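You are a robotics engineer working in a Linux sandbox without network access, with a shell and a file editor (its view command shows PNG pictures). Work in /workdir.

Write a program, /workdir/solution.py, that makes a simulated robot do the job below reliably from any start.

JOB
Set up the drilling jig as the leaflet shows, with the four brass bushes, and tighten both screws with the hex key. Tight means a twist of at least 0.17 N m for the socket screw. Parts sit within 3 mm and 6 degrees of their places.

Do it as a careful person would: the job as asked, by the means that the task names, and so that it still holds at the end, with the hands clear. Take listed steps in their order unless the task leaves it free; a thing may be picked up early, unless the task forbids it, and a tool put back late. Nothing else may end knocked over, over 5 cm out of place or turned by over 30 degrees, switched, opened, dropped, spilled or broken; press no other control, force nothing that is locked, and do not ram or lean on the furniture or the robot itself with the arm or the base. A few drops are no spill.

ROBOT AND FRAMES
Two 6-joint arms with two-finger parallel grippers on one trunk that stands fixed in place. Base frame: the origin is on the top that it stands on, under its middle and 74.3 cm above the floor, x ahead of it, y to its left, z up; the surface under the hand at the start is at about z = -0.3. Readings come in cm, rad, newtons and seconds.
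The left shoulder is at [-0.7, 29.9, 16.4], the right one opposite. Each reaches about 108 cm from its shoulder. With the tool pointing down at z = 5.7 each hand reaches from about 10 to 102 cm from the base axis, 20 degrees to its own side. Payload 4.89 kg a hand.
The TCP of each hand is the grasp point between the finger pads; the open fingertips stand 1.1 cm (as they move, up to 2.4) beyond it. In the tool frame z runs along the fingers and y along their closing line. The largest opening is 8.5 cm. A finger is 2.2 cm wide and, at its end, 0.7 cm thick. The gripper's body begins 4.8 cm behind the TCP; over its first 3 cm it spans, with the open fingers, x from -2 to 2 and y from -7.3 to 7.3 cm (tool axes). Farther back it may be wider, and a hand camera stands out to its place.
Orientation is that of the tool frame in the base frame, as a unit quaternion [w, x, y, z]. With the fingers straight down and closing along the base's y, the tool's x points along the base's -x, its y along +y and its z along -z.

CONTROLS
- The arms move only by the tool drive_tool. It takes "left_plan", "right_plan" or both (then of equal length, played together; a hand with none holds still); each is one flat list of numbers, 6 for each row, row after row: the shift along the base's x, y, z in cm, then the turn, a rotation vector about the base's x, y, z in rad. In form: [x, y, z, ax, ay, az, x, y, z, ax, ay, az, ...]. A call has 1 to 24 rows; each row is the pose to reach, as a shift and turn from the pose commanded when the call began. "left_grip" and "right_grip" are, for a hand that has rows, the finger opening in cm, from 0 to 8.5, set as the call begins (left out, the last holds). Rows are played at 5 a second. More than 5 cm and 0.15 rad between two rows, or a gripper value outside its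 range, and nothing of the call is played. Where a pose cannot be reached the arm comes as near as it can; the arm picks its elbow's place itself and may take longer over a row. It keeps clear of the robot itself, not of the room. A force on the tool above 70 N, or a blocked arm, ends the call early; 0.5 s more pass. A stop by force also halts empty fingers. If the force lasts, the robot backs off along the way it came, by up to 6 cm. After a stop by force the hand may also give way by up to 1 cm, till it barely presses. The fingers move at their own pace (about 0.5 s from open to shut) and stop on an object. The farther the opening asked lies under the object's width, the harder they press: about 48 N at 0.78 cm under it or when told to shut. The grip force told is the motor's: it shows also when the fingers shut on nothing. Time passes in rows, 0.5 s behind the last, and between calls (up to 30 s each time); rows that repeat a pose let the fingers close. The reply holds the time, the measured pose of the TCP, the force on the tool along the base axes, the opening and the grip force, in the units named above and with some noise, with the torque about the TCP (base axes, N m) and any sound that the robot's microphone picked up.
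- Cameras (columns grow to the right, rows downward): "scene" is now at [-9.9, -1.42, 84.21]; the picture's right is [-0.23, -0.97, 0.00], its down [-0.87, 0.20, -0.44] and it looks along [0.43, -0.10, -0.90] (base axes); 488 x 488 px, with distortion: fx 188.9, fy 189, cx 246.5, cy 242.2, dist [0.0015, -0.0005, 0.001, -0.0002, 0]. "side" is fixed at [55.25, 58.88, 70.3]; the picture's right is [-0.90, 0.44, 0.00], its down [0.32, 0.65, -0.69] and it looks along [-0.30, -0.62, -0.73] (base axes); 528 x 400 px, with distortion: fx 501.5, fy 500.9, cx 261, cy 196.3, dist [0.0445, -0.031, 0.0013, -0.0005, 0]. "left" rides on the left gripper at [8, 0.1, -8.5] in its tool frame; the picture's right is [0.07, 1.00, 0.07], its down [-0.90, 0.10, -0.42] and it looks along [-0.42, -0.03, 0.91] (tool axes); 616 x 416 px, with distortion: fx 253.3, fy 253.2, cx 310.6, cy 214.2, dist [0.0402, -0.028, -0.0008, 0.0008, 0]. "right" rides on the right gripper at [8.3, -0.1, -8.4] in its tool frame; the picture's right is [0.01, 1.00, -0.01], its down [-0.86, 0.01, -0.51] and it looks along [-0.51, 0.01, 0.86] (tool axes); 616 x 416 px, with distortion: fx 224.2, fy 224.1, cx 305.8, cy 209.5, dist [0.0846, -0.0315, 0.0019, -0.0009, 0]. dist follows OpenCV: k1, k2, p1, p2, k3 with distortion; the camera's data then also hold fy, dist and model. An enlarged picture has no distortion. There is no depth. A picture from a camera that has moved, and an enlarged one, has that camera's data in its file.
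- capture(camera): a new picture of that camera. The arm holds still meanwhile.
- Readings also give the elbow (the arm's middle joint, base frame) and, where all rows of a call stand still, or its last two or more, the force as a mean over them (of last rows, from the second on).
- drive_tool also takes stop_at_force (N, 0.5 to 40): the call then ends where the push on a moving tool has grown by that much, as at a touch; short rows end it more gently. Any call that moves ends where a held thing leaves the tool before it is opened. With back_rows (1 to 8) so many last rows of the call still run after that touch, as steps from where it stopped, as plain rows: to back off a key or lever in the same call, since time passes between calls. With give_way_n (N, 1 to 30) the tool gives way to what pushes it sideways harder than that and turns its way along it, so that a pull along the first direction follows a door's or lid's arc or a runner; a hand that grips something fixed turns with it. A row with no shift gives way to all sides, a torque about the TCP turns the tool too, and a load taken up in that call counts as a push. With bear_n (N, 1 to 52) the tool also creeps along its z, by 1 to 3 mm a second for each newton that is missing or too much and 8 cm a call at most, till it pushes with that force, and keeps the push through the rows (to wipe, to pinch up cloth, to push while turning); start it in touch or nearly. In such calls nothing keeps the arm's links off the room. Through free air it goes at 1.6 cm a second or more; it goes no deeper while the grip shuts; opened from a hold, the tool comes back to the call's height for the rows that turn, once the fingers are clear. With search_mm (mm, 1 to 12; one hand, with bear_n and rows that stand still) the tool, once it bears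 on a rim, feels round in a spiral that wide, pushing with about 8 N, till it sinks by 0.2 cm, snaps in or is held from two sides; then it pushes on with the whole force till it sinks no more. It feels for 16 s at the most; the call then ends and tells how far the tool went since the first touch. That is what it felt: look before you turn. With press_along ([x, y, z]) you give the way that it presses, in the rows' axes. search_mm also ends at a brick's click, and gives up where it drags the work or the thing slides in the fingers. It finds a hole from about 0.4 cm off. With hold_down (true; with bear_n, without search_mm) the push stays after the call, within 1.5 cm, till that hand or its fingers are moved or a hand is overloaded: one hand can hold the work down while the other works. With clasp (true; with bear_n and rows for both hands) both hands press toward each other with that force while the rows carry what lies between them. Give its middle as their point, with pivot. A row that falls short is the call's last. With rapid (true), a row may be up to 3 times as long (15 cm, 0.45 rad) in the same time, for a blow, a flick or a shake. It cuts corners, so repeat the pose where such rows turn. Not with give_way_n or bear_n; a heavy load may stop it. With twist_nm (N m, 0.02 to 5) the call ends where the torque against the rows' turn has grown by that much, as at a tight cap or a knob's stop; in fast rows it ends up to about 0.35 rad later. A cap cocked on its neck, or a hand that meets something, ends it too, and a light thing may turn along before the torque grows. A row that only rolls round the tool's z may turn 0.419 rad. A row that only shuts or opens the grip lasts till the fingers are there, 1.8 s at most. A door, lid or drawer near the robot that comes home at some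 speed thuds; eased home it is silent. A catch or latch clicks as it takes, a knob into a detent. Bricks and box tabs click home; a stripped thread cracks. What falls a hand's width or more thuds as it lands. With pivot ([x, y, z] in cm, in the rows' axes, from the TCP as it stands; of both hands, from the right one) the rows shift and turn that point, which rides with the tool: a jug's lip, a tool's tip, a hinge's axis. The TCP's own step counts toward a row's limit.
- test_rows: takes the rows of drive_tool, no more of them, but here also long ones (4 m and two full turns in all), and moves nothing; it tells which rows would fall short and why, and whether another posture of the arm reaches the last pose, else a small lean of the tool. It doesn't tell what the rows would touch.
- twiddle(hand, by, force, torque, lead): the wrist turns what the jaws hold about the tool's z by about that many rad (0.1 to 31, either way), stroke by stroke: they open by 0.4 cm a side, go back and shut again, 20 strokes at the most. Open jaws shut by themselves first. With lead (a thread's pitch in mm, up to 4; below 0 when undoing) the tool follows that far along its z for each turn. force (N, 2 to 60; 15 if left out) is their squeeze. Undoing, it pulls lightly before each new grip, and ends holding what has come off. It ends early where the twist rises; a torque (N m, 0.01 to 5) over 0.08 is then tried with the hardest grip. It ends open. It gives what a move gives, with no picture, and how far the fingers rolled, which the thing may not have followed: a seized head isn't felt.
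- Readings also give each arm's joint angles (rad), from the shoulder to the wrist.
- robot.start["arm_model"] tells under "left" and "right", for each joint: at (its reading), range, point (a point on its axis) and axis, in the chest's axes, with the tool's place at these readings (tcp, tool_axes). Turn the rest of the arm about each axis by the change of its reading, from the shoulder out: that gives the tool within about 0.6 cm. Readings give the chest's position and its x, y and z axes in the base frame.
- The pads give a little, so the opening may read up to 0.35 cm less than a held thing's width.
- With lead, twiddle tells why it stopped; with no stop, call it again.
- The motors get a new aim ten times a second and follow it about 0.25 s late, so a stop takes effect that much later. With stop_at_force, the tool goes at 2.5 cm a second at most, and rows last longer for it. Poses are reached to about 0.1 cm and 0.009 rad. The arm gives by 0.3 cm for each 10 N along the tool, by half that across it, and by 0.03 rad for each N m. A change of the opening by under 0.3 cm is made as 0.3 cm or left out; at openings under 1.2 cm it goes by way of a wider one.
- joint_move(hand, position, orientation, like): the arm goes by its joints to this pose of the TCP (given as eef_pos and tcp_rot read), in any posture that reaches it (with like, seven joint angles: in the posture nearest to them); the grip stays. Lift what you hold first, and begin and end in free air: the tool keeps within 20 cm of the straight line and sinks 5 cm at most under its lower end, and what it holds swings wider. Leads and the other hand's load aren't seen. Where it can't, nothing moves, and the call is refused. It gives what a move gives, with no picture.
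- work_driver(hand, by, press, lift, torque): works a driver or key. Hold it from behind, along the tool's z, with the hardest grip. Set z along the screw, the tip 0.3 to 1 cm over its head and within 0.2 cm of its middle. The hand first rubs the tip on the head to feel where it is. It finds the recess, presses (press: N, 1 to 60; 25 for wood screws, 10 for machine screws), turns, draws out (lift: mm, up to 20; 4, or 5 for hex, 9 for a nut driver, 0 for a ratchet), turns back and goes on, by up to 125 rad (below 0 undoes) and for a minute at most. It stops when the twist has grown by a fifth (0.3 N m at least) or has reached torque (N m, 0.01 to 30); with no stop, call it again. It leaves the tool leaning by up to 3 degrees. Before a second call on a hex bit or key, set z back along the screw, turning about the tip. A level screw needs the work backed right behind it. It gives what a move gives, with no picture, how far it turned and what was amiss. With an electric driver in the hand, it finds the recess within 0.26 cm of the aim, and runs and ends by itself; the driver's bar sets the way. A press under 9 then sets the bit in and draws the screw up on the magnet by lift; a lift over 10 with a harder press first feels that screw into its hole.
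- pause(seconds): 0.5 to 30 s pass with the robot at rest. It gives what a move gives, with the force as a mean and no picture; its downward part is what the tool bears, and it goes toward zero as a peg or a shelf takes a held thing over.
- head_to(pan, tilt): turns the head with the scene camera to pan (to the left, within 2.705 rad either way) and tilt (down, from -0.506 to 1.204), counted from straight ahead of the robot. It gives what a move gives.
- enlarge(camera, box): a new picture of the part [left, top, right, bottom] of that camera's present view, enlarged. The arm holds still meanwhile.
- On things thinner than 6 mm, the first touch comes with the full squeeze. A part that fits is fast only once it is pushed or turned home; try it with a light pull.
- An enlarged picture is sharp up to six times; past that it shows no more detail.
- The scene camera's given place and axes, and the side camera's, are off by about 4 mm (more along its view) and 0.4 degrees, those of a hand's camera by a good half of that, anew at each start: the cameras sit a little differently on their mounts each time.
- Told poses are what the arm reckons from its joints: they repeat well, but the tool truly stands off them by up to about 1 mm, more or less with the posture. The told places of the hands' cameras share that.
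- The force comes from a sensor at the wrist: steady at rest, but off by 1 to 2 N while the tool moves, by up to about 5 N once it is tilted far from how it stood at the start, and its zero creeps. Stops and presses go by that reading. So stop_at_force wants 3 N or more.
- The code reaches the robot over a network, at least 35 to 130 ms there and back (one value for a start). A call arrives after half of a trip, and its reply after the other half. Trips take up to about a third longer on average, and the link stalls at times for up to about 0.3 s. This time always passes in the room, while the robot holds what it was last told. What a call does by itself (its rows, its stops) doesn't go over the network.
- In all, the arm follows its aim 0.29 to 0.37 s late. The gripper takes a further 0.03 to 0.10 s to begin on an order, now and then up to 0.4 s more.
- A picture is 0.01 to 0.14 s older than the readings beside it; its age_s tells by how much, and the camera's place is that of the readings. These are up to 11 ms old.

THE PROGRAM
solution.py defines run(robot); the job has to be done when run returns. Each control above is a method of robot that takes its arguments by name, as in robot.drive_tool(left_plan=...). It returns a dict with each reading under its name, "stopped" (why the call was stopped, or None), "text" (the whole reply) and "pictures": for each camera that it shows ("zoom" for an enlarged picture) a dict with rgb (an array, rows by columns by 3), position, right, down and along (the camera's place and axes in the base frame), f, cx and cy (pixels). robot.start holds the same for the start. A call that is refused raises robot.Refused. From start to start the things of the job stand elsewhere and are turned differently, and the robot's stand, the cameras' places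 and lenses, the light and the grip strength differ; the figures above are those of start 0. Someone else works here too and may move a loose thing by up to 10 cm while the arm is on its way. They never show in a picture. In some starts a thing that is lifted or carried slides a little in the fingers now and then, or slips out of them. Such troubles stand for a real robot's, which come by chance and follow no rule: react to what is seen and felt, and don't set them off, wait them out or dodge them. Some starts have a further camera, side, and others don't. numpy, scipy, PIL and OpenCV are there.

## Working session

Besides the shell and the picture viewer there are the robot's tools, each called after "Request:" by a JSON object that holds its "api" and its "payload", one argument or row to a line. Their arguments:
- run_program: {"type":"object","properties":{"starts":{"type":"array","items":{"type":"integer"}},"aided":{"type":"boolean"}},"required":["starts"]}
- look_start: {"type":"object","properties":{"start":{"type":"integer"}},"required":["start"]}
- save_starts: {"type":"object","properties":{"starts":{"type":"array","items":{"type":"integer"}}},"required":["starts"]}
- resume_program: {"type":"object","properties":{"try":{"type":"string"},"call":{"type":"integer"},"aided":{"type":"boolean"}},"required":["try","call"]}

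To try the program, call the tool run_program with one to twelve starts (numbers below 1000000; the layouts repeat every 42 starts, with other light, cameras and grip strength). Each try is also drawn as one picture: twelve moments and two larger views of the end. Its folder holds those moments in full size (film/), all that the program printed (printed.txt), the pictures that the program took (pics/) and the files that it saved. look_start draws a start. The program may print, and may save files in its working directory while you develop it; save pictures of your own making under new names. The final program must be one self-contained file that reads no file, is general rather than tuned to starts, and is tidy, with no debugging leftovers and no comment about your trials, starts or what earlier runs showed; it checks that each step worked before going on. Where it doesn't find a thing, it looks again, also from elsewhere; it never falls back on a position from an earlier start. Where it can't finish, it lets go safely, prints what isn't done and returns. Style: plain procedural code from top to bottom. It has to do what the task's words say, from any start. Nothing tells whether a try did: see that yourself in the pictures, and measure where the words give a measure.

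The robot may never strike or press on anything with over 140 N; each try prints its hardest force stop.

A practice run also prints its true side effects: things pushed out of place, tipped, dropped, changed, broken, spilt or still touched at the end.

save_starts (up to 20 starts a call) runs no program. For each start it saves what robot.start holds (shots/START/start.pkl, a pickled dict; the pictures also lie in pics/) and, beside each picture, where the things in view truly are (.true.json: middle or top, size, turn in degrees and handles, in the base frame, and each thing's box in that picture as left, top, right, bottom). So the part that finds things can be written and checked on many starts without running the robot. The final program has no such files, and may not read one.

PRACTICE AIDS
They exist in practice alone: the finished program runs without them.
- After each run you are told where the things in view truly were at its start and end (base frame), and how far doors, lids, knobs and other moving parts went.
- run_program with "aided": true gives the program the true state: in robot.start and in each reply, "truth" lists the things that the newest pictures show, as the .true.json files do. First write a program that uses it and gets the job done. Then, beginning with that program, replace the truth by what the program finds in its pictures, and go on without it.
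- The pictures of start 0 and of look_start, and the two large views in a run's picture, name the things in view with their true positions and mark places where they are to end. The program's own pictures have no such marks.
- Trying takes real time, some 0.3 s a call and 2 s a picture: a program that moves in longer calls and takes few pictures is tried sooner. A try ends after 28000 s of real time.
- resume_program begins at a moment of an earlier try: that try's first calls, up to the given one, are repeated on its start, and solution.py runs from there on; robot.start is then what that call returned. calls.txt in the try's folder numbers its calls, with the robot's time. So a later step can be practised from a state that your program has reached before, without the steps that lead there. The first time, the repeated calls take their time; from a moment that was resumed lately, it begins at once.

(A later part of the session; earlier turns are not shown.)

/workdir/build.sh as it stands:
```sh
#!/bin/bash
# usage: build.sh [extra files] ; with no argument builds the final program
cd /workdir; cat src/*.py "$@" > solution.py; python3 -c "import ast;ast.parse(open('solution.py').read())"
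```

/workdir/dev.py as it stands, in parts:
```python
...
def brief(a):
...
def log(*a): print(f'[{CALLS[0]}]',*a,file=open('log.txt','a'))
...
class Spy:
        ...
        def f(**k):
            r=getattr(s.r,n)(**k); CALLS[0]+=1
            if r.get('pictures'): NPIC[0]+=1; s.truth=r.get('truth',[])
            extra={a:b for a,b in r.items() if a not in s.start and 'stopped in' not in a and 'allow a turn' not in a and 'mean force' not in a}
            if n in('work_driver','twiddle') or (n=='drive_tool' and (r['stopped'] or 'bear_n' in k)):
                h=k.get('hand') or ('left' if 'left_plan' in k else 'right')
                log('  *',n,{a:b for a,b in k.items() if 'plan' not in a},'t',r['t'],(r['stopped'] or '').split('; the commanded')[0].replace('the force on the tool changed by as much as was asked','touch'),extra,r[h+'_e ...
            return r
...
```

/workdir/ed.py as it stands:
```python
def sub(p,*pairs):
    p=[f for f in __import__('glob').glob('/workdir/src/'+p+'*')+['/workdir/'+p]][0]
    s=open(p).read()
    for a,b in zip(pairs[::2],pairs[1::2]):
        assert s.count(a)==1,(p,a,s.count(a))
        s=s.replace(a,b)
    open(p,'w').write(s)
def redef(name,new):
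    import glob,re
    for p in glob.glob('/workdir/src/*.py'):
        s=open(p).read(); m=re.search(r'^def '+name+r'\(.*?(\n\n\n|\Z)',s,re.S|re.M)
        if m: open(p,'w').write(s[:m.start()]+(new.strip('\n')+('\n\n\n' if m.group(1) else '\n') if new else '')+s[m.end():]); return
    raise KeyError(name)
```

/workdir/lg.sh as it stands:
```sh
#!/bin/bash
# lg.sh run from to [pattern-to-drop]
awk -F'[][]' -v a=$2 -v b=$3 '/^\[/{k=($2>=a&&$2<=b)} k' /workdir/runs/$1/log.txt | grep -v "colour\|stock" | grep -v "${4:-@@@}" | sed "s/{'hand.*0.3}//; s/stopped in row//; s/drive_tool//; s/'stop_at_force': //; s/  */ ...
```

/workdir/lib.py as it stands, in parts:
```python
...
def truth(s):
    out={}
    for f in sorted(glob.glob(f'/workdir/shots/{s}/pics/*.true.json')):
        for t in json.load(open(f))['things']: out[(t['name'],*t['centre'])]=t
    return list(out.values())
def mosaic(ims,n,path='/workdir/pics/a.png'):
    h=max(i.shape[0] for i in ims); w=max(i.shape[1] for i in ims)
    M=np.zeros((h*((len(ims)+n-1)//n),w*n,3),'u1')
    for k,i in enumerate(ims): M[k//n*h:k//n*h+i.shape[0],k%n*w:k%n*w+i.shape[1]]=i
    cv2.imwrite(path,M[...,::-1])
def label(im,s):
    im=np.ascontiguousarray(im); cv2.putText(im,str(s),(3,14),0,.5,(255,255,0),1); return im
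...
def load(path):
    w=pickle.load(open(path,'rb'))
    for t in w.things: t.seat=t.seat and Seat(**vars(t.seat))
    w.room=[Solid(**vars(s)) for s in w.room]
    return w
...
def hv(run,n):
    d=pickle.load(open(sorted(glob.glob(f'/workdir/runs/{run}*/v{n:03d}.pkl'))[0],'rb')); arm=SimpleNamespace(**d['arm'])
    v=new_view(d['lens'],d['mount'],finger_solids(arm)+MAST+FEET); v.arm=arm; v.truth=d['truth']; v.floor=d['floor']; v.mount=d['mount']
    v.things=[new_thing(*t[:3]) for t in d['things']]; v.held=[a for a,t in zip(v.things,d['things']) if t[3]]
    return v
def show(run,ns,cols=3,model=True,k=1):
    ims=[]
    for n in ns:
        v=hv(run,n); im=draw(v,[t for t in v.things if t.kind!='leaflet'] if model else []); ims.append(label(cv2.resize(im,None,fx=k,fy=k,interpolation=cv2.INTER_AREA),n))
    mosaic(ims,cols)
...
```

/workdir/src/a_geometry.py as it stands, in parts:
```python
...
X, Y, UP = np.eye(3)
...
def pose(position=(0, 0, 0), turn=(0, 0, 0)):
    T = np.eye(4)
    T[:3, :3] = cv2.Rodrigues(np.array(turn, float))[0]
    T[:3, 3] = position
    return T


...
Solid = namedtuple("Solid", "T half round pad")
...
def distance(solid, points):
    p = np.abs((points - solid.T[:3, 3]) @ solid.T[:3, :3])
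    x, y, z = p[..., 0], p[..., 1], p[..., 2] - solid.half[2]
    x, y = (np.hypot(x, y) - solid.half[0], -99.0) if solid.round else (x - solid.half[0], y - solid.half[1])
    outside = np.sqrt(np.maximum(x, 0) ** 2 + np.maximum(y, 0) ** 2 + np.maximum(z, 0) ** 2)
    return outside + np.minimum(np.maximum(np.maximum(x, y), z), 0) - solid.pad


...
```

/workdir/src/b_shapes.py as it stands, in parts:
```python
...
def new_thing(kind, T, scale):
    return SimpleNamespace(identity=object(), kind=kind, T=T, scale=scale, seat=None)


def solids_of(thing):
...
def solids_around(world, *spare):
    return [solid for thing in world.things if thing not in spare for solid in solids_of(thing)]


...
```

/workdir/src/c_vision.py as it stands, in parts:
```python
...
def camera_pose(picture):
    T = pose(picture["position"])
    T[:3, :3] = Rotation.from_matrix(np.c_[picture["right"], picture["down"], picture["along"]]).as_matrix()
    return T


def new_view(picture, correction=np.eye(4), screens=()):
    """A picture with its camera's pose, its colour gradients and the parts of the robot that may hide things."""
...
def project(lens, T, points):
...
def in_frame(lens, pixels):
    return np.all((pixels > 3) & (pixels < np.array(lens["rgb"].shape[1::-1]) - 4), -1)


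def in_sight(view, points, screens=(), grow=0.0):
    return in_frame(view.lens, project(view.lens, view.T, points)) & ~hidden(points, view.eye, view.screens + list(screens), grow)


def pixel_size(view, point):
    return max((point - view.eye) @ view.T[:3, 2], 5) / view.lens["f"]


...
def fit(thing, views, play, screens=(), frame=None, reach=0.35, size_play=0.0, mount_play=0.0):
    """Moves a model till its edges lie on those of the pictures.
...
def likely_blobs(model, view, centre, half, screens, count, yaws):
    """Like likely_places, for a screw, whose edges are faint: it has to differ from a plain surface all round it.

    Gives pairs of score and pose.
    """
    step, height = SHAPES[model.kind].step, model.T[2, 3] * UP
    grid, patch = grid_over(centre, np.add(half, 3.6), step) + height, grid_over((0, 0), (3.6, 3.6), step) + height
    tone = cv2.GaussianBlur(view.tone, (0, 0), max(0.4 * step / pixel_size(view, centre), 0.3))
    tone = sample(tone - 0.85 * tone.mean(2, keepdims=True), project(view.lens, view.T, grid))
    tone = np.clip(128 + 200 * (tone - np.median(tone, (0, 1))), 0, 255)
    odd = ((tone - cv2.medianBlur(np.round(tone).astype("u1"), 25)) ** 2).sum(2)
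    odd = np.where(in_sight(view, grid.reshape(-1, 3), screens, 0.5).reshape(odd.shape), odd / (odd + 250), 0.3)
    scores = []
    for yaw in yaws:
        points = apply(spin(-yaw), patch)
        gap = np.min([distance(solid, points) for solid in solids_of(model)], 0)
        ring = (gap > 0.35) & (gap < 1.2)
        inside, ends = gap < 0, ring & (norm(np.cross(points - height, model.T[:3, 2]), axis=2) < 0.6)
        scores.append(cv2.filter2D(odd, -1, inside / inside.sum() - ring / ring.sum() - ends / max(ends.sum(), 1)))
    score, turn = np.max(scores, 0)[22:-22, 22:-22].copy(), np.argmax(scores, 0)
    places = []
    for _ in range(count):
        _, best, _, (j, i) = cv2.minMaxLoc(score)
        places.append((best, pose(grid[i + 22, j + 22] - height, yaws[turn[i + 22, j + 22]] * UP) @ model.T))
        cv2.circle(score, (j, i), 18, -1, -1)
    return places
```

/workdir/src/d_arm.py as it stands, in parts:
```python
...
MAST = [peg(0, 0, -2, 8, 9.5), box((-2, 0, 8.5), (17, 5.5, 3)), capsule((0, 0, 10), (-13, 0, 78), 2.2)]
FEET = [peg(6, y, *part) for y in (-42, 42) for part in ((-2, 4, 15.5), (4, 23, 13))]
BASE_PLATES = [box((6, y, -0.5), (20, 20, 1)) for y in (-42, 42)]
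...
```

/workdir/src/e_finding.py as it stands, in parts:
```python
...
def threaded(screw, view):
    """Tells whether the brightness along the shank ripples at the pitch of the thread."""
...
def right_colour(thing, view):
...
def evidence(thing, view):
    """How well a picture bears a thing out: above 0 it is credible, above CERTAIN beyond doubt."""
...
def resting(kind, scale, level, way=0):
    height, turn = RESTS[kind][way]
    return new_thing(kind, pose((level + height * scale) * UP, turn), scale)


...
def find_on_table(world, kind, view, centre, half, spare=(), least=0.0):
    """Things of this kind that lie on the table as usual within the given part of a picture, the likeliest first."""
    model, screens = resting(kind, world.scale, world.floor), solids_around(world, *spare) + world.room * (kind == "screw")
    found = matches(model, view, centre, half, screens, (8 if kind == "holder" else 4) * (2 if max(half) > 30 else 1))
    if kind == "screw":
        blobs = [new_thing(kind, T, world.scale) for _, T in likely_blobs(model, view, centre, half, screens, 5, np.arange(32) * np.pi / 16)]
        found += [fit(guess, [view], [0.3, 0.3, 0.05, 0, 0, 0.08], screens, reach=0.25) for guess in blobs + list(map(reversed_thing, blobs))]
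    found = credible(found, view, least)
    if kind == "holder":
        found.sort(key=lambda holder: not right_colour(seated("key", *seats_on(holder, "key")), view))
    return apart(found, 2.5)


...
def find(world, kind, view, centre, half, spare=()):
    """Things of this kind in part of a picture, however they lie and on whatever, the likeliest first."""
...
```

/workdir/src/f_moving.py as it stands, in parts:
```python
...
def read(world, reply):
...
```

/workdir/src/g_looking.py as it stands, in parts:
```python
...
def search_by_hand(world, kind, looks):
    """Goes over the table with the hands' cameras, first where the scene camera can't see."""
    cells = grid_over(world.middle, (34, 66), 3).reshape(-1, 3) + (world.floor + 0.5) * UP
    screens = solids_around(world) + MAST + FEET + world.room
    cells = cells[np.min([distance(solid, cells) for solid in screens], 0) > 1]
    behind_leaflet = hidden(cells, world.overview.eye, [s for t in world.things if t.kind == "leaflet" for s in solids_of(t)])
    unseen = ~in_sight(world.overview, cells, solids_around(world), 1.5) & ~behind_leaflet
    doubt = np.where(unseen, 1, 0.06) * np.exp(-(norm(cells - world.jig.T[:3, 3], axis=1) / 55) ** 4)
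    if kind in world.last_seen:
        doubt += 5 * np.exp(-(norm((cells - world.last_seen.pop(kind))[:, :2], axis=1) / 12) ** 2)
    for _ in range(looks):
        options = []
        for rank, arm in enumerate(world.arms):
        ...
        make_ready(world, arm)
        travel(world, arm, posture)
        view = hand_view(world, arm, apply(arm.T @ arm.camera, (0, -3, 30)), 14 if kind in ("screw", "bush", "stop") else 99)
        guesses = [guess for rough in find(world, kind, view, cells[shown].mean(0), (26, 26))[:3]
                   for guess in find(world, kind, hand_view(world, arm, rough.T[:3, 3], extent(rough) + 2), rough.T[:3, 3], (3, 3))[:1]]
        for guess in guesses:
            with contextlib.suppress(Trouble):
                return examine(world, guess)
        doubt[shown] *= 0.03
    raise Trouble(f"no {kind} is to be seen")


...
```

```bash
cd /workdir && cat >> lib.py <<'E'
def nums(run,a,b): return [n for n in sorted(int(f.split('/v')[-1][:-4]) for f in glob.glob(f'/workdir/runs/{run}/v*.pkl')) if a<=n<=b]
E
cat > t2.py <<'E'
from lib import *
ims=[]
for run,a,b,p in (('040_start16',254,417,(40.9,-5.7,.2)),('040_start17',175,280,None)):
  if p is None: print(os.popen(f'./lg.sh {run} {a} {b} find').read()[:2500]); continue
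  for n in nums(run,a,b):
    v=hv(run,n); u=project(v.lens,v.T,p)
    if in_frame(v.lens,u):
        x,y=u.astype(int); im=cv2.copyMakeBorder(v.rgb,60,60,60,60,0)[y:y+120,x:x+120]; ims.append(label(cv2.resize(im,None,fx=2,fy=2),n))
mosaic(ims,6)
E
python3 t2.py
```

```text
[177] examine <screw [ 25.28 -33.24 -0.44] yaw 80.3 tilt 84.2 m0.67 s1.00> -> <screw [ 25.28 -33.24 -0.44] yaw 80.3 tilt 84.2 m0.67 s1.00>
[180] forget <screw [ 25.28 -33.24 -0.44] yaw 80.3 tilt 84.2 m0.67 s1.00> -> None
[180] examine <screw [ 25.28 -33.24 -0.44] yaw 80.3 tilt 84.2 m0.67 s1.00> TROUBLE the screw is not where it was seen
[180] install screw seat(plate,[ 38.61 -34.66 2.69]) TROUBLE the screw is not where it was seen
[180] TROUBLE the screw is not where it was seen
[181] free_hand -> None
[188] forget <screw [ 13.83 -32.95 -0.44] yaw 2.0 tilt 84.2 m0.50 s1.00> -> None
[188] examine <screw [ 13.83 -32.95 -0.44] yaw 2.0 tilt 84.2 m0.50 s1.00> TROUBLE the screw is not where it was seen
[198] forget <screw [ 41.02 -43.48 1.48] yaw 0.1 tilt 84.2 m0.35 s1.00> -> None
[198] examine <screw [ 41.02 -43.48 1.48] yaw 0.1 tilt 84.2 m0.35 s1.00> TROUBLE the screw is not where it was seen
[211] search_by_hand screw 5 TROUBLE no screw is to be seen
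[220] forget <screw [ -2.25 -53.72 -0.44] yaw 88.0 tilt 84.2 m0.37 s1.00> -> None
[220] examine <screw [ -2.25 -53.72 -0.44] yaw 88.0 tilt 84.2 m0.37 s1.00> TROUBLE the screw is not where it was seen
[227] examine <screw [ 25.34 -33.27 -0.43] yaw 80.6 tilt 84.2 m0.52 s1.00> -> <screw [ 25.34 -33.27 -0.43] yaw 80.6 tilt 84.2 m0.52 s1.00>
[227] search_by_hand screw 14 -> <screw [ 25.34 -33.27 -0.43] yaw 80.6 tilt 84.2 m0.52 s1.00>
[230] examine <screw [ 25.39 -33.25 -0.43] yaw 78.7 tilt 84.2 m0.52 s1.00> -> <screw [ 25.39 -33.25 -0.43] yaw 78.7 tilt 84.2 m0.52 s1.00>
[230] halfway_seat <screw [ 25.39 -33.25 -0.43] yaw 78.7 tilt 84.2 m0.52 s1.00> [seat(plate,[ 38.61 -34.66 4.06])] inf -> seat(table,[38. -2.88 -0.44])
[230] grasp <screw [ 25.39 -33.25 -0.43] yaw 78.7 tilt 84.2 m0.52 s1.00> plan(left 3.28 3.30 zin[ 1. 0. -0.1])
[262] cal <plate [ 37.05 -32.57 3.02] yaw -83.8 tilt 0.0 m0.96 s0.84> 1.0498 [-0.1 0.03 0.46 -0.18 -0.12 0.05]
[267] inspect <screw [ 25.2 -33.27 -0.42] yaw 78.1 tilt 84.2 m0.54 s1.00> 0.31
[271] deeper -0.35015239846753876
[274] measure_grip left -> <screw [ 25.19 -33.23 3.49] yaw 79.3 tilt 84.5 m0.46 s0.92>
[274] pick <screw [ 25.19 -33.23 3.49] yaw 79.3 tilt 84.5 m0.52 s1.00> [seat(table,[38. -2.88 0.16])] -> left
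[277] * {5} t 425.6 22 (left hand): touch {} [37.91, -2.39, 1.27] F [0.6, 0.2, 0.0] M [-0.05, 0.04, 0.03] 4.48
[280] put left seat(table,[38. -2.88 -0.44]) -> None
[280] grasp <screw [37.94 -2.89 -0.39] yaw 0.1 tilt 84.4 m0.52 s1.00> plan(left 0.98 2.48 zin[ 0.77 -0. -0.64])
```

View /workdir/pics/a.png

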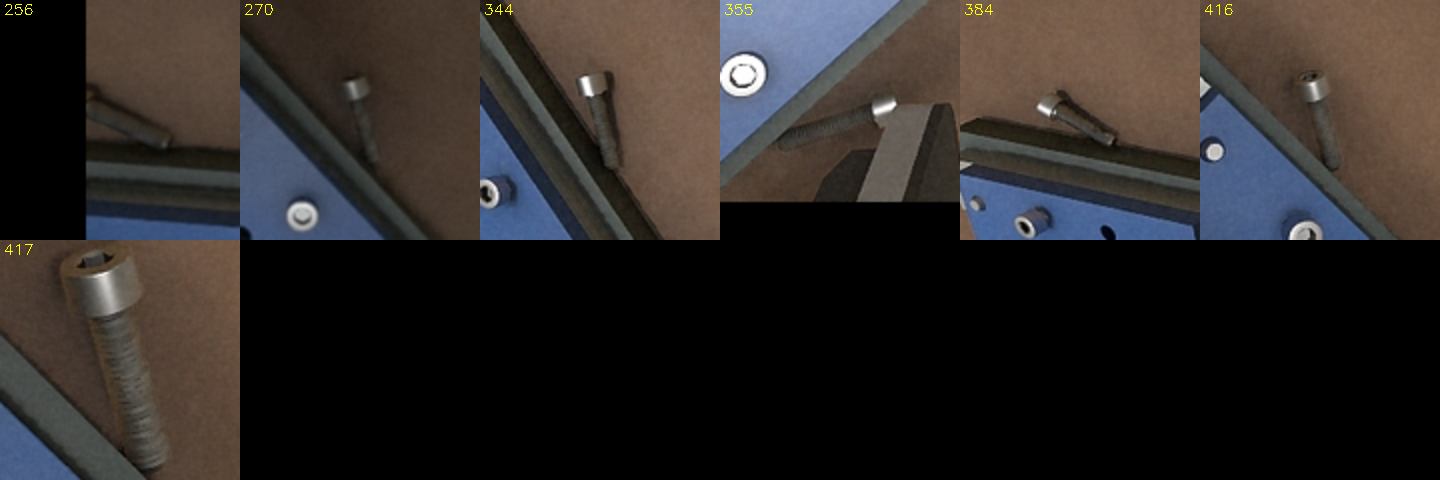

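```bash
cd /workdir && cat > t2.py <<'E'
from lib import *
def parts(t,v):
    model = new_thing("screw", pose(-t.T[:3, 3] * (1, 1, 0)) @ t.T, t.scale)
    blob = likely_blobs(model, v, t.T[:3, 3], (0, 0), t.screens, 1, [0])[0][0]
    return f'{brief(t)} blob {blob:.2f} col {right_colour(t,v)} thr {threaded(t,v)} ev {evidence(t,v):.2f}'
for run,wn,ns,p,yaw in (('040_start16',253,(270,344,384,416),(40.9,-5.72),70),('040_start17',174,(177,180),(25.3,-33.25),80)):
  w=load(f'runs/{run}/w{wn}.pkl'); w.things=[t for t in w.things if t.kind!='screw' or t.seat]
  for n in ns:
    v=hv(run,n); t=resting('screw',w.scale,w.floor); t.T=pose((*p,0),np.radians(yaw)*UP)@t.T
    f=fit(t,[v],[.3,.3,.05,0,0,.08],solids_around(w),reach=.25); print(n,'true',parts(f,v))
    for g in find(w,'screw',v,t.T[:3,3],(26,26) if wn>200 else (3,3)): print('    ',parts(g,v))
show('040_start17',[177,180,227],3,False,.8)
E
python3 t2.py; ./lg.sh 040_start16 268 272;  ./lg.sh 040_start16 343 346; ./lg.sh 040_start16 383 386
```

```text
270 true <screw [40.9  -5.62  0.23] yaw 68.6 tilt 84.2 m0.51 s1.00> blob 0.10 col True thr False ev 0.03
     <screw [41.1  -5.69  0.23] yaw 72.7 tilt 84.2 m0.69 s1.00> blob 0.10 col True thr False ev 0.12
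     <screw [32.07  2.95  0.23] yaw -169.6 tilt 84.2 m0.42 s0.87> blob 0.15 col True thr False ev 0.01
344 true <screw [40.92 -5.7   0.23] yaw 71.7 tilt 84.2 m0.58 s1.00> blob 0.11 col True thr False ev 0.07
384 true <screw [41.01 -5.67  0.23] yaw 70.4 tilt 84.2 m0.60 s1.00> blob 0.07 col False thr False ev -0.04
416 true <screw [40.86 -5.7   0.23] yaw 69.6 tilt 84.2 m0.65 s0.96> blob 0.14 col True thr False ev 0.12
     <screw [41.02 -5.76  0.23] yaw 74.9 tilt 84.2 m0.53 s1.00> blob 0.17 col True thr False ev 0.07
177 true <screw [ 25.28 -33.24  -0.44] yaw 80.4 tilt 84.2 m0.65 s0.79> blob 0.06 col True thr True ev 0.28
     <screw [ 25.28 -33.24  -0.44] yaw 80.4 tilt 84.2 m0.65 s0.79> blob 0.06 col True thr True ev 0.28
180 true <screw [ 25.27 -33.26  -0.45] yaw 80.3 tilt 84.2 m0.66 s0.88> blob 0.07 col True thr True ev 0.29
     <screw [ 25.25 -33.44  -0.44] yaw 79.8 tilt 84.2 m0.52 s0.89> blob 0.07 col True thr True ev 0.22
[270] find screw [38.56 -3.69 0.25] [26 26] -> [<screw [32.04 2.95 0.23] yaw 9.6 tilt 84.2 m0.49 s0.87>]
[271] find screw [32.04 2.95 0.23] [3 3] -> []
[344] find screw [ 45.35 -14.79 0.25] [26 26] -> []
[384] find screw [ 48.47 -33.72 0.25] [26 26] -> []
```

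View /workdir/pics/a.png

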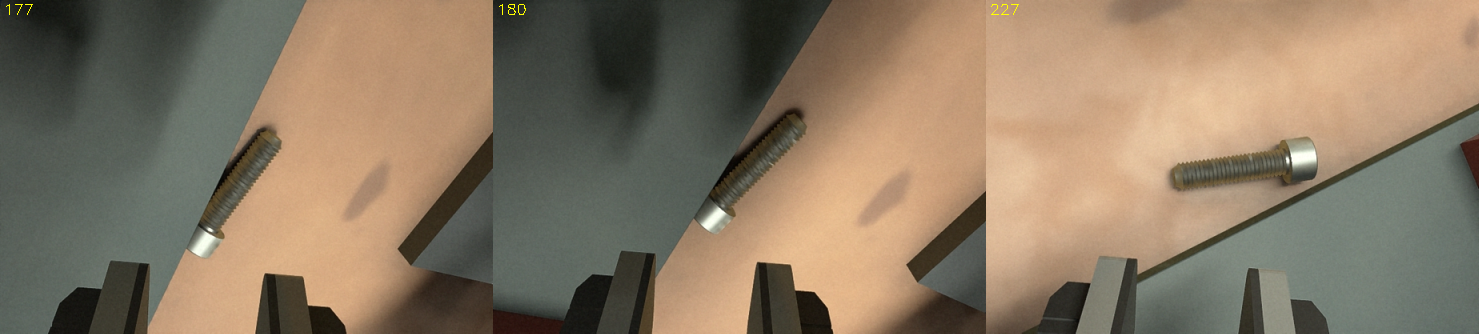

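```bash
cd /workdir && cat > bs.py <<'E'
from lib import *
def build():
    S=[]
    for d in sorted(glob.glob('runs/036*')+glob.glob('runs/040*')):
        run=d[5:]; seen={}
        for n in nums(run,0,999):
            D=pickle.load(open(f'{d}/v{n:03d}.pkl','rb'))
            if np.allclose(D['mount'],np.eye(4)) or n<42: continue
            T=camera_pose(D['lens'])@D['mount']
            if any(t[3] for t in D['things']): continue
            for t in D['truth']:
                if 'screw' in t['name'] and 80<t['tilt']<88 and abs(t['centre'][2]-D['floor']-.5)<.4:
                    c=np.array(t['centre']); u=project(D['lens'],T,c+[(2,2,0),(-2,2,0),(2,-2,0),(-2,-2,0)])
                    px=((c-T[:3,3])@T[:3,2])/D['lens']['f']
                    if in_frame(D['lens'],u).all() and .035<px<.13:
                        v=hv(run,n); sol=[s for x in v.things if x.kind!='screw' for s in solids_of(x)]
                        if in_sight(v,c+np.array([(0,0,0),(1,0,0),(-1,0,0),(0,1,0),(0,-1,0)]),sol).mean()>.7:
                            k=tuple(np.round(c)); seen[k]=seen.get(k,0)+1
                            near=min(distance(s,c) for s in sol+MAST+FEET+BASE_PLATES)
                            if seen[k]<=(8 if near<4 else 3): S.append((run,n,c,px,near))
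    pickle.dump(S,open('bs.pkl','wb')); return S
S=pickle.load(open('bs.pkl','rb')) if os.path.exists('bs.pkl') else build()
def world_for(run,v):
    w=load(sorted(glob.glob(f'runs/{run}/w*.pkl'),key=lambda p:int(p.split('/w')[-1][:-4]))[1]); w.floor=v.floor
    w.things=[t for t in v.things if t.kind!='screw' or t.T[2,2]>.9]; return w
if __name__=='__main__':
    print(len(S),sum(s[4]<4 for s in S))
    R=[]; t0=time.time()
    for run,n,c,px,near in S:
        v=hv(run,n); w=world_for(run,v); mid=v.eye+v.T[:3,2]*(w.floor-v.eye[2])/v.T[2,2]
        F=find_on_table(w,'screw',v,(mid+c)/2,(26,26),least=-.1)
        k=[i for i,f in enumerate(F) if norm((f.T[:3,3]-c)[:2])<1.2]
        R.append((near<4,k[0] if k else 99,evidence(F[k[0]],v) if k else -1,len(F),sum(evidence(f,v)>0 for f in F)))
        if R[-1][1]>2 or R[-1][2]<0: print(run,n,c,'px %.2f near %.1f'%(px,near),'rank %d ev %.2f'%R[-1][1:3])
    R=np.array(R)
    for m in (0,1): r=R[R[:,0]==m]; print('near' if m else 'free',len(r),'top1',(r[:,1]<1).sum(),'top3',(r[:,1]<3).sum(),'top3&>0',((r[:,1]<3)&(r[:,2]>0)).sum(),'any',(r[:,1]<99).sum(),'cands',r[:,3:].mean(0))
    print(time.time()-t0)
E
python3 bs.py
```

```text
182 109
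036_start11 74 [40.2 -4.9 -0.3] px 0.09 near 6.3 rank 99 ev -1.00
036_start11 225 [ 16.4 -15.2  -0.3] px 0.07 near 11.8 rank 99 ev -1.00
036_start12 130 [ 20.4 -10.4   0. ] px 0.07 near 2.4 rank 0 ev -0.02
036_start12 130 [ 39.1 -14.5   0. ] px 0.07 near 3.1 rank 99 ev -1.00
036_start12 212 [ 20.4 -10.4   0. ] px 0.09 near 2.4 rank 1 ev -0.02
036_start12 219 [ 20.4 -10.4   0. ] px 0.09 near 2.4 rank 99 ev -1.00
036_start13 86 [34.9 -8.6 -0.4] px 0.07 near 2.3 rank 99 ev -1.00
036_start13 135 [34.9 -8.6 -0.4] px 0.06 near 2.3 rank 99 ev -1.00
036_start2 43 [ 21.7 -40.    0.2] px 0.06 near 1.5 rank 1 ev -0.01
036_start2 49 [ 21.7 -40.    0.2] px 0.07 near 1.5 rank 99 ev -1.00
036_start2 101 [ 21.7 -40.    0.2] px 0.06 near 1.0 rank 99 ev -1.00
036_start2 115 [ 21.7 -40.    0.2] px 0.04 near 1.0 rank 99 ev -1.00
036_start7 60 [ 23.  -12.7   0.2] px 0.07 near 2.1 rank 0 ev -0.00
036_start8 113 [  5.8 -20.9  -0.4] px 0.12 near 11.1 rank 99 ev -1.00
040_start10 171 [ 24.6 -37.1   0.3] px 0.11 near 7.1 rank 99 ev -1.00
040_start10 174 [  2.9 -15.5   0.3] px 0.10 near 11.0 rank 99 ev -1.00
040_start12 79 [ 20.4 -10.4   0. ] px 0.07 near 2.3 rank 99 ev -1.00
040_start12 160 [ 20.4 -10.4   0. ] px 0.07 near 2.3 rank 99 ev -1.00
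040_start12 160 [ 39.1 -14.5   0. ] px 0.07 near 3.2 rank 99 ev -1.00
040_start14 178 [ 46.6 -17.    0. ] px 0.12 near 4.6 rank 99 ev -1.00
040_start15 202 [ 16.7 -12.    0.2] px 0.08 near 6.7 rank 99 ev -1.00
040_start2 46 [ 21.7 -40.    0.2] px 0.06 near 1.5 rank 99 ev -1.00
040_start2 52 [ 21.7 -40.    0.2] px 0.08 near 1.5 rank 99 ev -1.00
040_start2 87 [ 21.7 -40.    0.2] px 0.06 near 1.0 rank 99 ev -1.00
040_start2 107 [ 21.7 -40.    0.2] px 0.05 near 1.0 rank 99 ev -1.00
040_start2 119 [ 44.8 -56.8   0.2] px 0.08 near 3.8 rank 1 ev -0.02
040_start2 179 [ 44.8 -56.8   0.2] px 0.08 near 3.8 rank 99 ev -1.00
040_start2 189 [ 21.7 -40.    0.2] px 0.10 near 1.0 rank 1 ev -0.04
040_start8 78 [39.7 -1.6 -0.4] px 0.07 near 2.8 rank 0 ev -0.03
free 73 top1 58 top3 66 top3&>0 66 any 66 cands [2.47 1.42]
near 109 top1 76 top3 94 top3&>0 87 any 94 cands [2.21 1.3 ]
405.2255172729492
```

```bash
cd /workdir && python3 - <<'E'
from ed import *
sub('c_','''    tone = np.clip(128 + 200 * (tone - np.median(tone, (0, 1))), 0, 255)
    odd = ((tone - cv2.medianBlur(np.round(tone).astype("u1"), 25)) ** 2).sum(2)
    odd = np.where(in_sight(view, grid.reshape(-1, 3), screens, 0.5).reshape(odd.shape), odd / (odd + 250), 0.3)
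''','''    unseen = ~in_sight(view, grid.reshape(-1, 3), screens, min(5 * pixel_size(view, centre), 0.5)).reshape(grid.shape[:2])
    tone = np.clip(128 + 200 * (tone - np.median(tone[~unseen | unseen.all()], 0)), 0, 255)
    neutral = 255 * (np.indices(unseen.shape).sum(0) % 2)
    odd = ((tone - cv2.medianBlur(np.where(unseen[..., None], neutral[..., None], np.round(tone)).astype("u1"), 25)) ** 2).sum(2)
    odd = np.where(unseen, 0.22, odd / (odd + 250))
''')
sub('e_','likely_blobs(model, view, centre, half, screens, 5, np.arange(32)','likely_blobs(model, view, centre, half, screens, 8, np.arange(32)')
E
python3 bs.py
```

```text
182 109
036_start11 74 [40.2 -4.9 -0.3] px 0.09 near 6.3 rank 99 ev -1.00
036_start12 130 [ 39.1 -14.5   0. ] px 0.07 near 3.1 rank 99 ev -1.00
036_start12 219 [ 20.4 -10.4   0. ] px 0.09 near 2.4 rank 99 ev -1.00
036_start13 86 [34.9 -8.6 -0.4] px 0.07 near 2.3 rank 99 ev -1.00
036_start13 141 [34.9 -8.6 -0.4] px 0.07 near 2.3 rank 99 ev -1.00
036_start2 115 [ 21.7 -40.    0.2] px 0.04 near 1.0 rank 99 ev -1.00
036_start8 113 [  5.8 -20.9  -0.4] px 0.12 near 11.1 rank 0 ev -0.06
040_start10 171 [ 24.6 -37.1   0.3] px 0.11 near 7.1 rank 99 ev -1.00
040_start10 174 [  2.9 -15.5   0.3] px 0.10 near 11.0 rank 99 ev -1.00
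040_start12 79 [ 20.4 -10.4   0. ] px 0.07 near 2.3 rank 99 ev -1.00
040_start12 160 [ 39.1 -14.5   0. ] px 0.07 near 3.2 rank 99 ev -1.00
040_start15 202 [ 16.7 -12.    0.2] px 0.08 near 6.7 rank 99 ev -1.00
040_start2 46 [ 21.7 -40.    0.2] px 0.06 near 1.5 rank 99 ev -1.00
040_start2 52 [ 21.7 -40.    0.2] px 0.08 near 1.5 rank 99 ev -1.00
040_start2 107 [ 21.7 -40.    0.2] px 0.05 near 1.0 rank 99 ev -1.00
040_start2 119 [ 44.8 -56.8   0.2] px 0.08 near 3.8 rank 99 ev -1.00
040_start2 179 [ 44.8 -56.8   0.2] px 0.08 near 3.8 rank 99 ev -1.00
040_start2 189 [ 21.7 -40.    0.2] px 0.10 near 1.0 rank 1 ev -0.01
free 73 top1 58 top3 69 top3&>0 68 any 69 cands [3.89 1.93]
near 109 top1 79 top3 97 top3&>0 96 any 97 cands [3.64 1.85]
465.61272978782654
```

```bash
cd /workdir && cat > t2.py <<'E'
from bs import *
L=[('036_start11',74),('036_start12',130),('036_start12',219),('036_start13',86),('036_start13',141),('036_start2',115),('040_start10',171),('040_start10',174),('040_start12',79),('040_start12',160),('040_start15',202),('040_start2',46),('040_start2',52),('040_start2',107),('040_start2',119),('040_start2',179)]
ims=[]
for run,n,c,px,near in S:
    if (run,n) in L:
        v=hv(run,n); x,y=project(v.lens,v.T,c).astype(int); im=cv2.copyMakeBorder(v.rgb,50,50,50,50,0)[y:y+100,x:x+100]; ims.append(label(cv2.resize(im,None,fx=2,fy=2),run[2:]+' %d'%n))
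mosaic(ims,7)
E
python3 t2.py
```

```text
(no output)
```

View /workdir/pics/a.png

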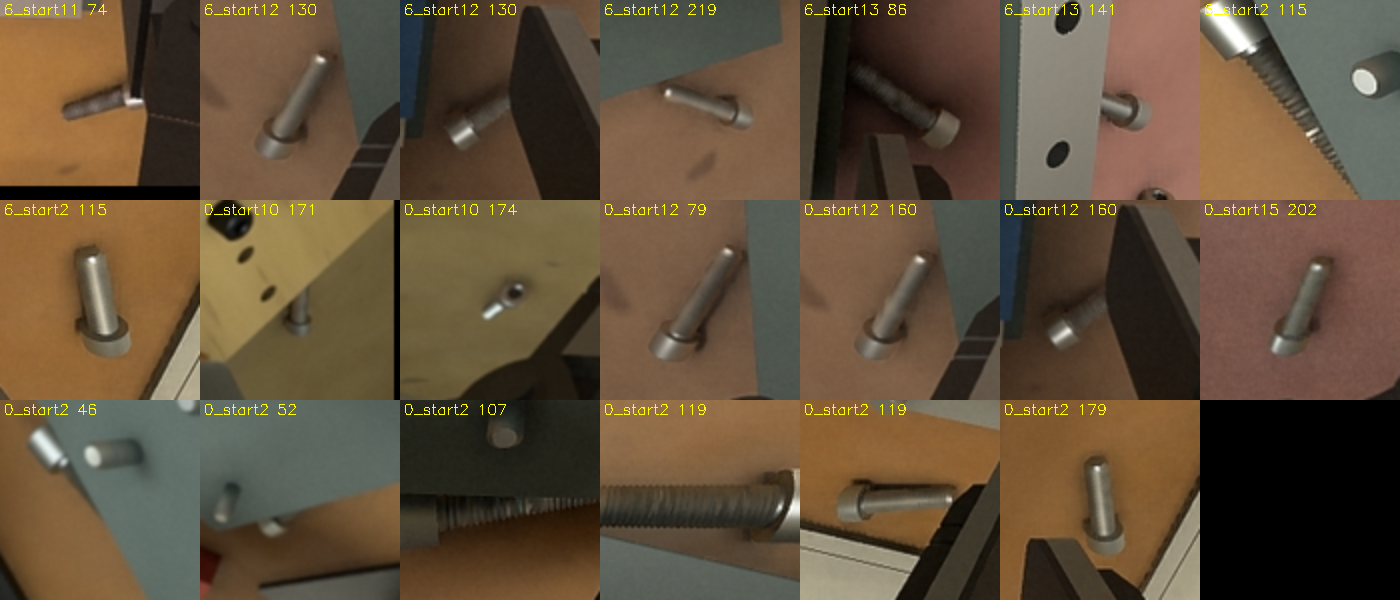

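```bash
cd /workdir && cat > t2.py <<'E'
from bs import *
import re
T=[];F=[]
for d in sorted(glob.glob('runs/040*')):
    run=d[5:]
    for l in open(d+'/log.txt'):
        m=re.match(r'\[(\d+)\] examine <screw \[([^\]]*)\]',l)
        if m and not (run=='040_start16' and int(m[1])>452):
            n=int(m[1]); p=np.array(m[2].split(),float); v=hv(run,n); w=world_for(run,v)
            f=find_on_table(w,'screw',v,p,(3,3),least=-1)
            if not f: continue
            f=f[0]; real='TROUBLE' not in l or (run,n) in(('040_start17',180),('040_start16',451))
            (T if real else F).append('%s/%d:%.2f%s'%(run[9:],n,evidence(f,v),'t'*int(threaded(f,v))))
print(T);print(F)
for d in sorted(glob.glob('runs/040*')+glob.glob('runs/036_start[69]')+glob.glob('runs/036_start1[13]')):
    w=load(sorted(glob.glob(f'{d}/w*.pkl'),key=lambda p:int(p.split('/w')[-1][:-4]))[0]); old=[t for t in w.things if t.kind=='screw']; w.things=[t for t in w.things if t.kind!='screw']
    v=new_view(w.overview.lens,screens=[Solid(**vars(s)) for s in w.overview.screens]); tr=[np.array(t['centre']) for t in truth(int(d.split('start')[1])) if 'screw' in t['name']]
    print(d[5:],len(old),['%s%.2f'%('+' if min(norm((f.T[:3,3]-c)[:2]) for c in tr)<2.5 else 'x',evidence(f,v)) for f in find_on_table(w,'screw',v,w.middle,(32,64))])
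E
python3 t2.py
```

```text
[]
[]
036_start11 2 ['+0.41', '+0.39', 'x0.12', 'x0.09', 'x0.04', 'x0.01', 'x0.01']
036_start13 1 ['+0.36', '+0.14', 'x0.09', 'x0.06', 'x0.06']
036_start6 2 ['+0.46', '+0.41']
036_start9 2 ['+0.39', '+0.35', 'x0.07', 'x0.04', 'x0.01']
040_start10 2 ['+0.41', '+0.37', 'x0.05', 'x0.05']
040_start12 2 ['+0.25', '+0.22', 'x0.05', 'x0.02']
040_start14 2 ['+0.47', '+0.39', 'x0.03', 'x0.01']
040_start15 2 ['+0.36', '+0.20', 'x0.03', 'x0.03']
040_start16 1 ['+0.26', 'x0.05']
040_start17 2 ['+0.52', '+0.35']
040_start2 2 ['+0.35', '+0.22', 'x0.10', 'x0.05', 'x0.03']
040_start5 1 ['+0.39', 'x0.07', 'x0.06']
040_start7 2 ['+0.39', '+0.36', 'x0.04', 'x0.00']
040_start8 2 ['+0.43', '+0.37', 'x0.08', 'x0.04']
```

```bash
cd /workdir && sed -i 's/\] examine <screw/] examine +<screw/; /^for d in sorted(glob.glob(.runs\/040\*.)+glob/,$d' t2.py && python3 t2.py
```

```text
['10/139:0.54t', '10/142:0.50t', '10/235:0.58t', '12/163:0.46t', '12/166:0.50t', '12/210:0.46t', '12/243:0.41t', '14/171:0.62t', '14/174:0.50t', '14/212:0.46t', '14/215:0.48t', '15/205:0.55t', '15/250:0.59t', '15/253:0.63t', '15/308:0.47t', '15/311:0.50t', '16/223:0.40t', '16/420:0.40t', '16/423:0.45t', '16/427:0.44t', '16/430:0.33t', '16/434:0.34t', '16/437:0.42t', '16/441:0.38t', '16/444:0.36t', '16/448:0.43t', '16/451:0.35t', '17/144:0.59t', '17/177:0.49t', '17/180:0.47t', '17/227:0.53t', '17/230:0.55t', '2/182:0.50t', '2/185:0.45t', '2/240:0.65t', '2/243:0.63t', '5/198:0.70t', '5/236:0.56t', '5/239:0.50t', '7/199:0.66t', '7/232:0.53t', '7/235:0.53t', '8/139:0.52t', '8/142:0.51t', '8/157:0.67t', '8/160:0.57t', '8/213:0.60t']
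['16/317:-0.02', '16/411:-0.04', '17/188:-0.14', '17/198:-0.08', '17/220:-0.11']
```

```bash
cd /workdir && python3 - <<'E'
from ed import *
sub('g_','(34, 66), 3)','(34, 66), 2)','for solid in screens], 0) > 1]','for solid in screens], 0) > 0.6]','doubt[shown] *= 0.03','doubt[shown] *= 0.1')
E
./build.sh dev.py
```

```text
(no output)
```

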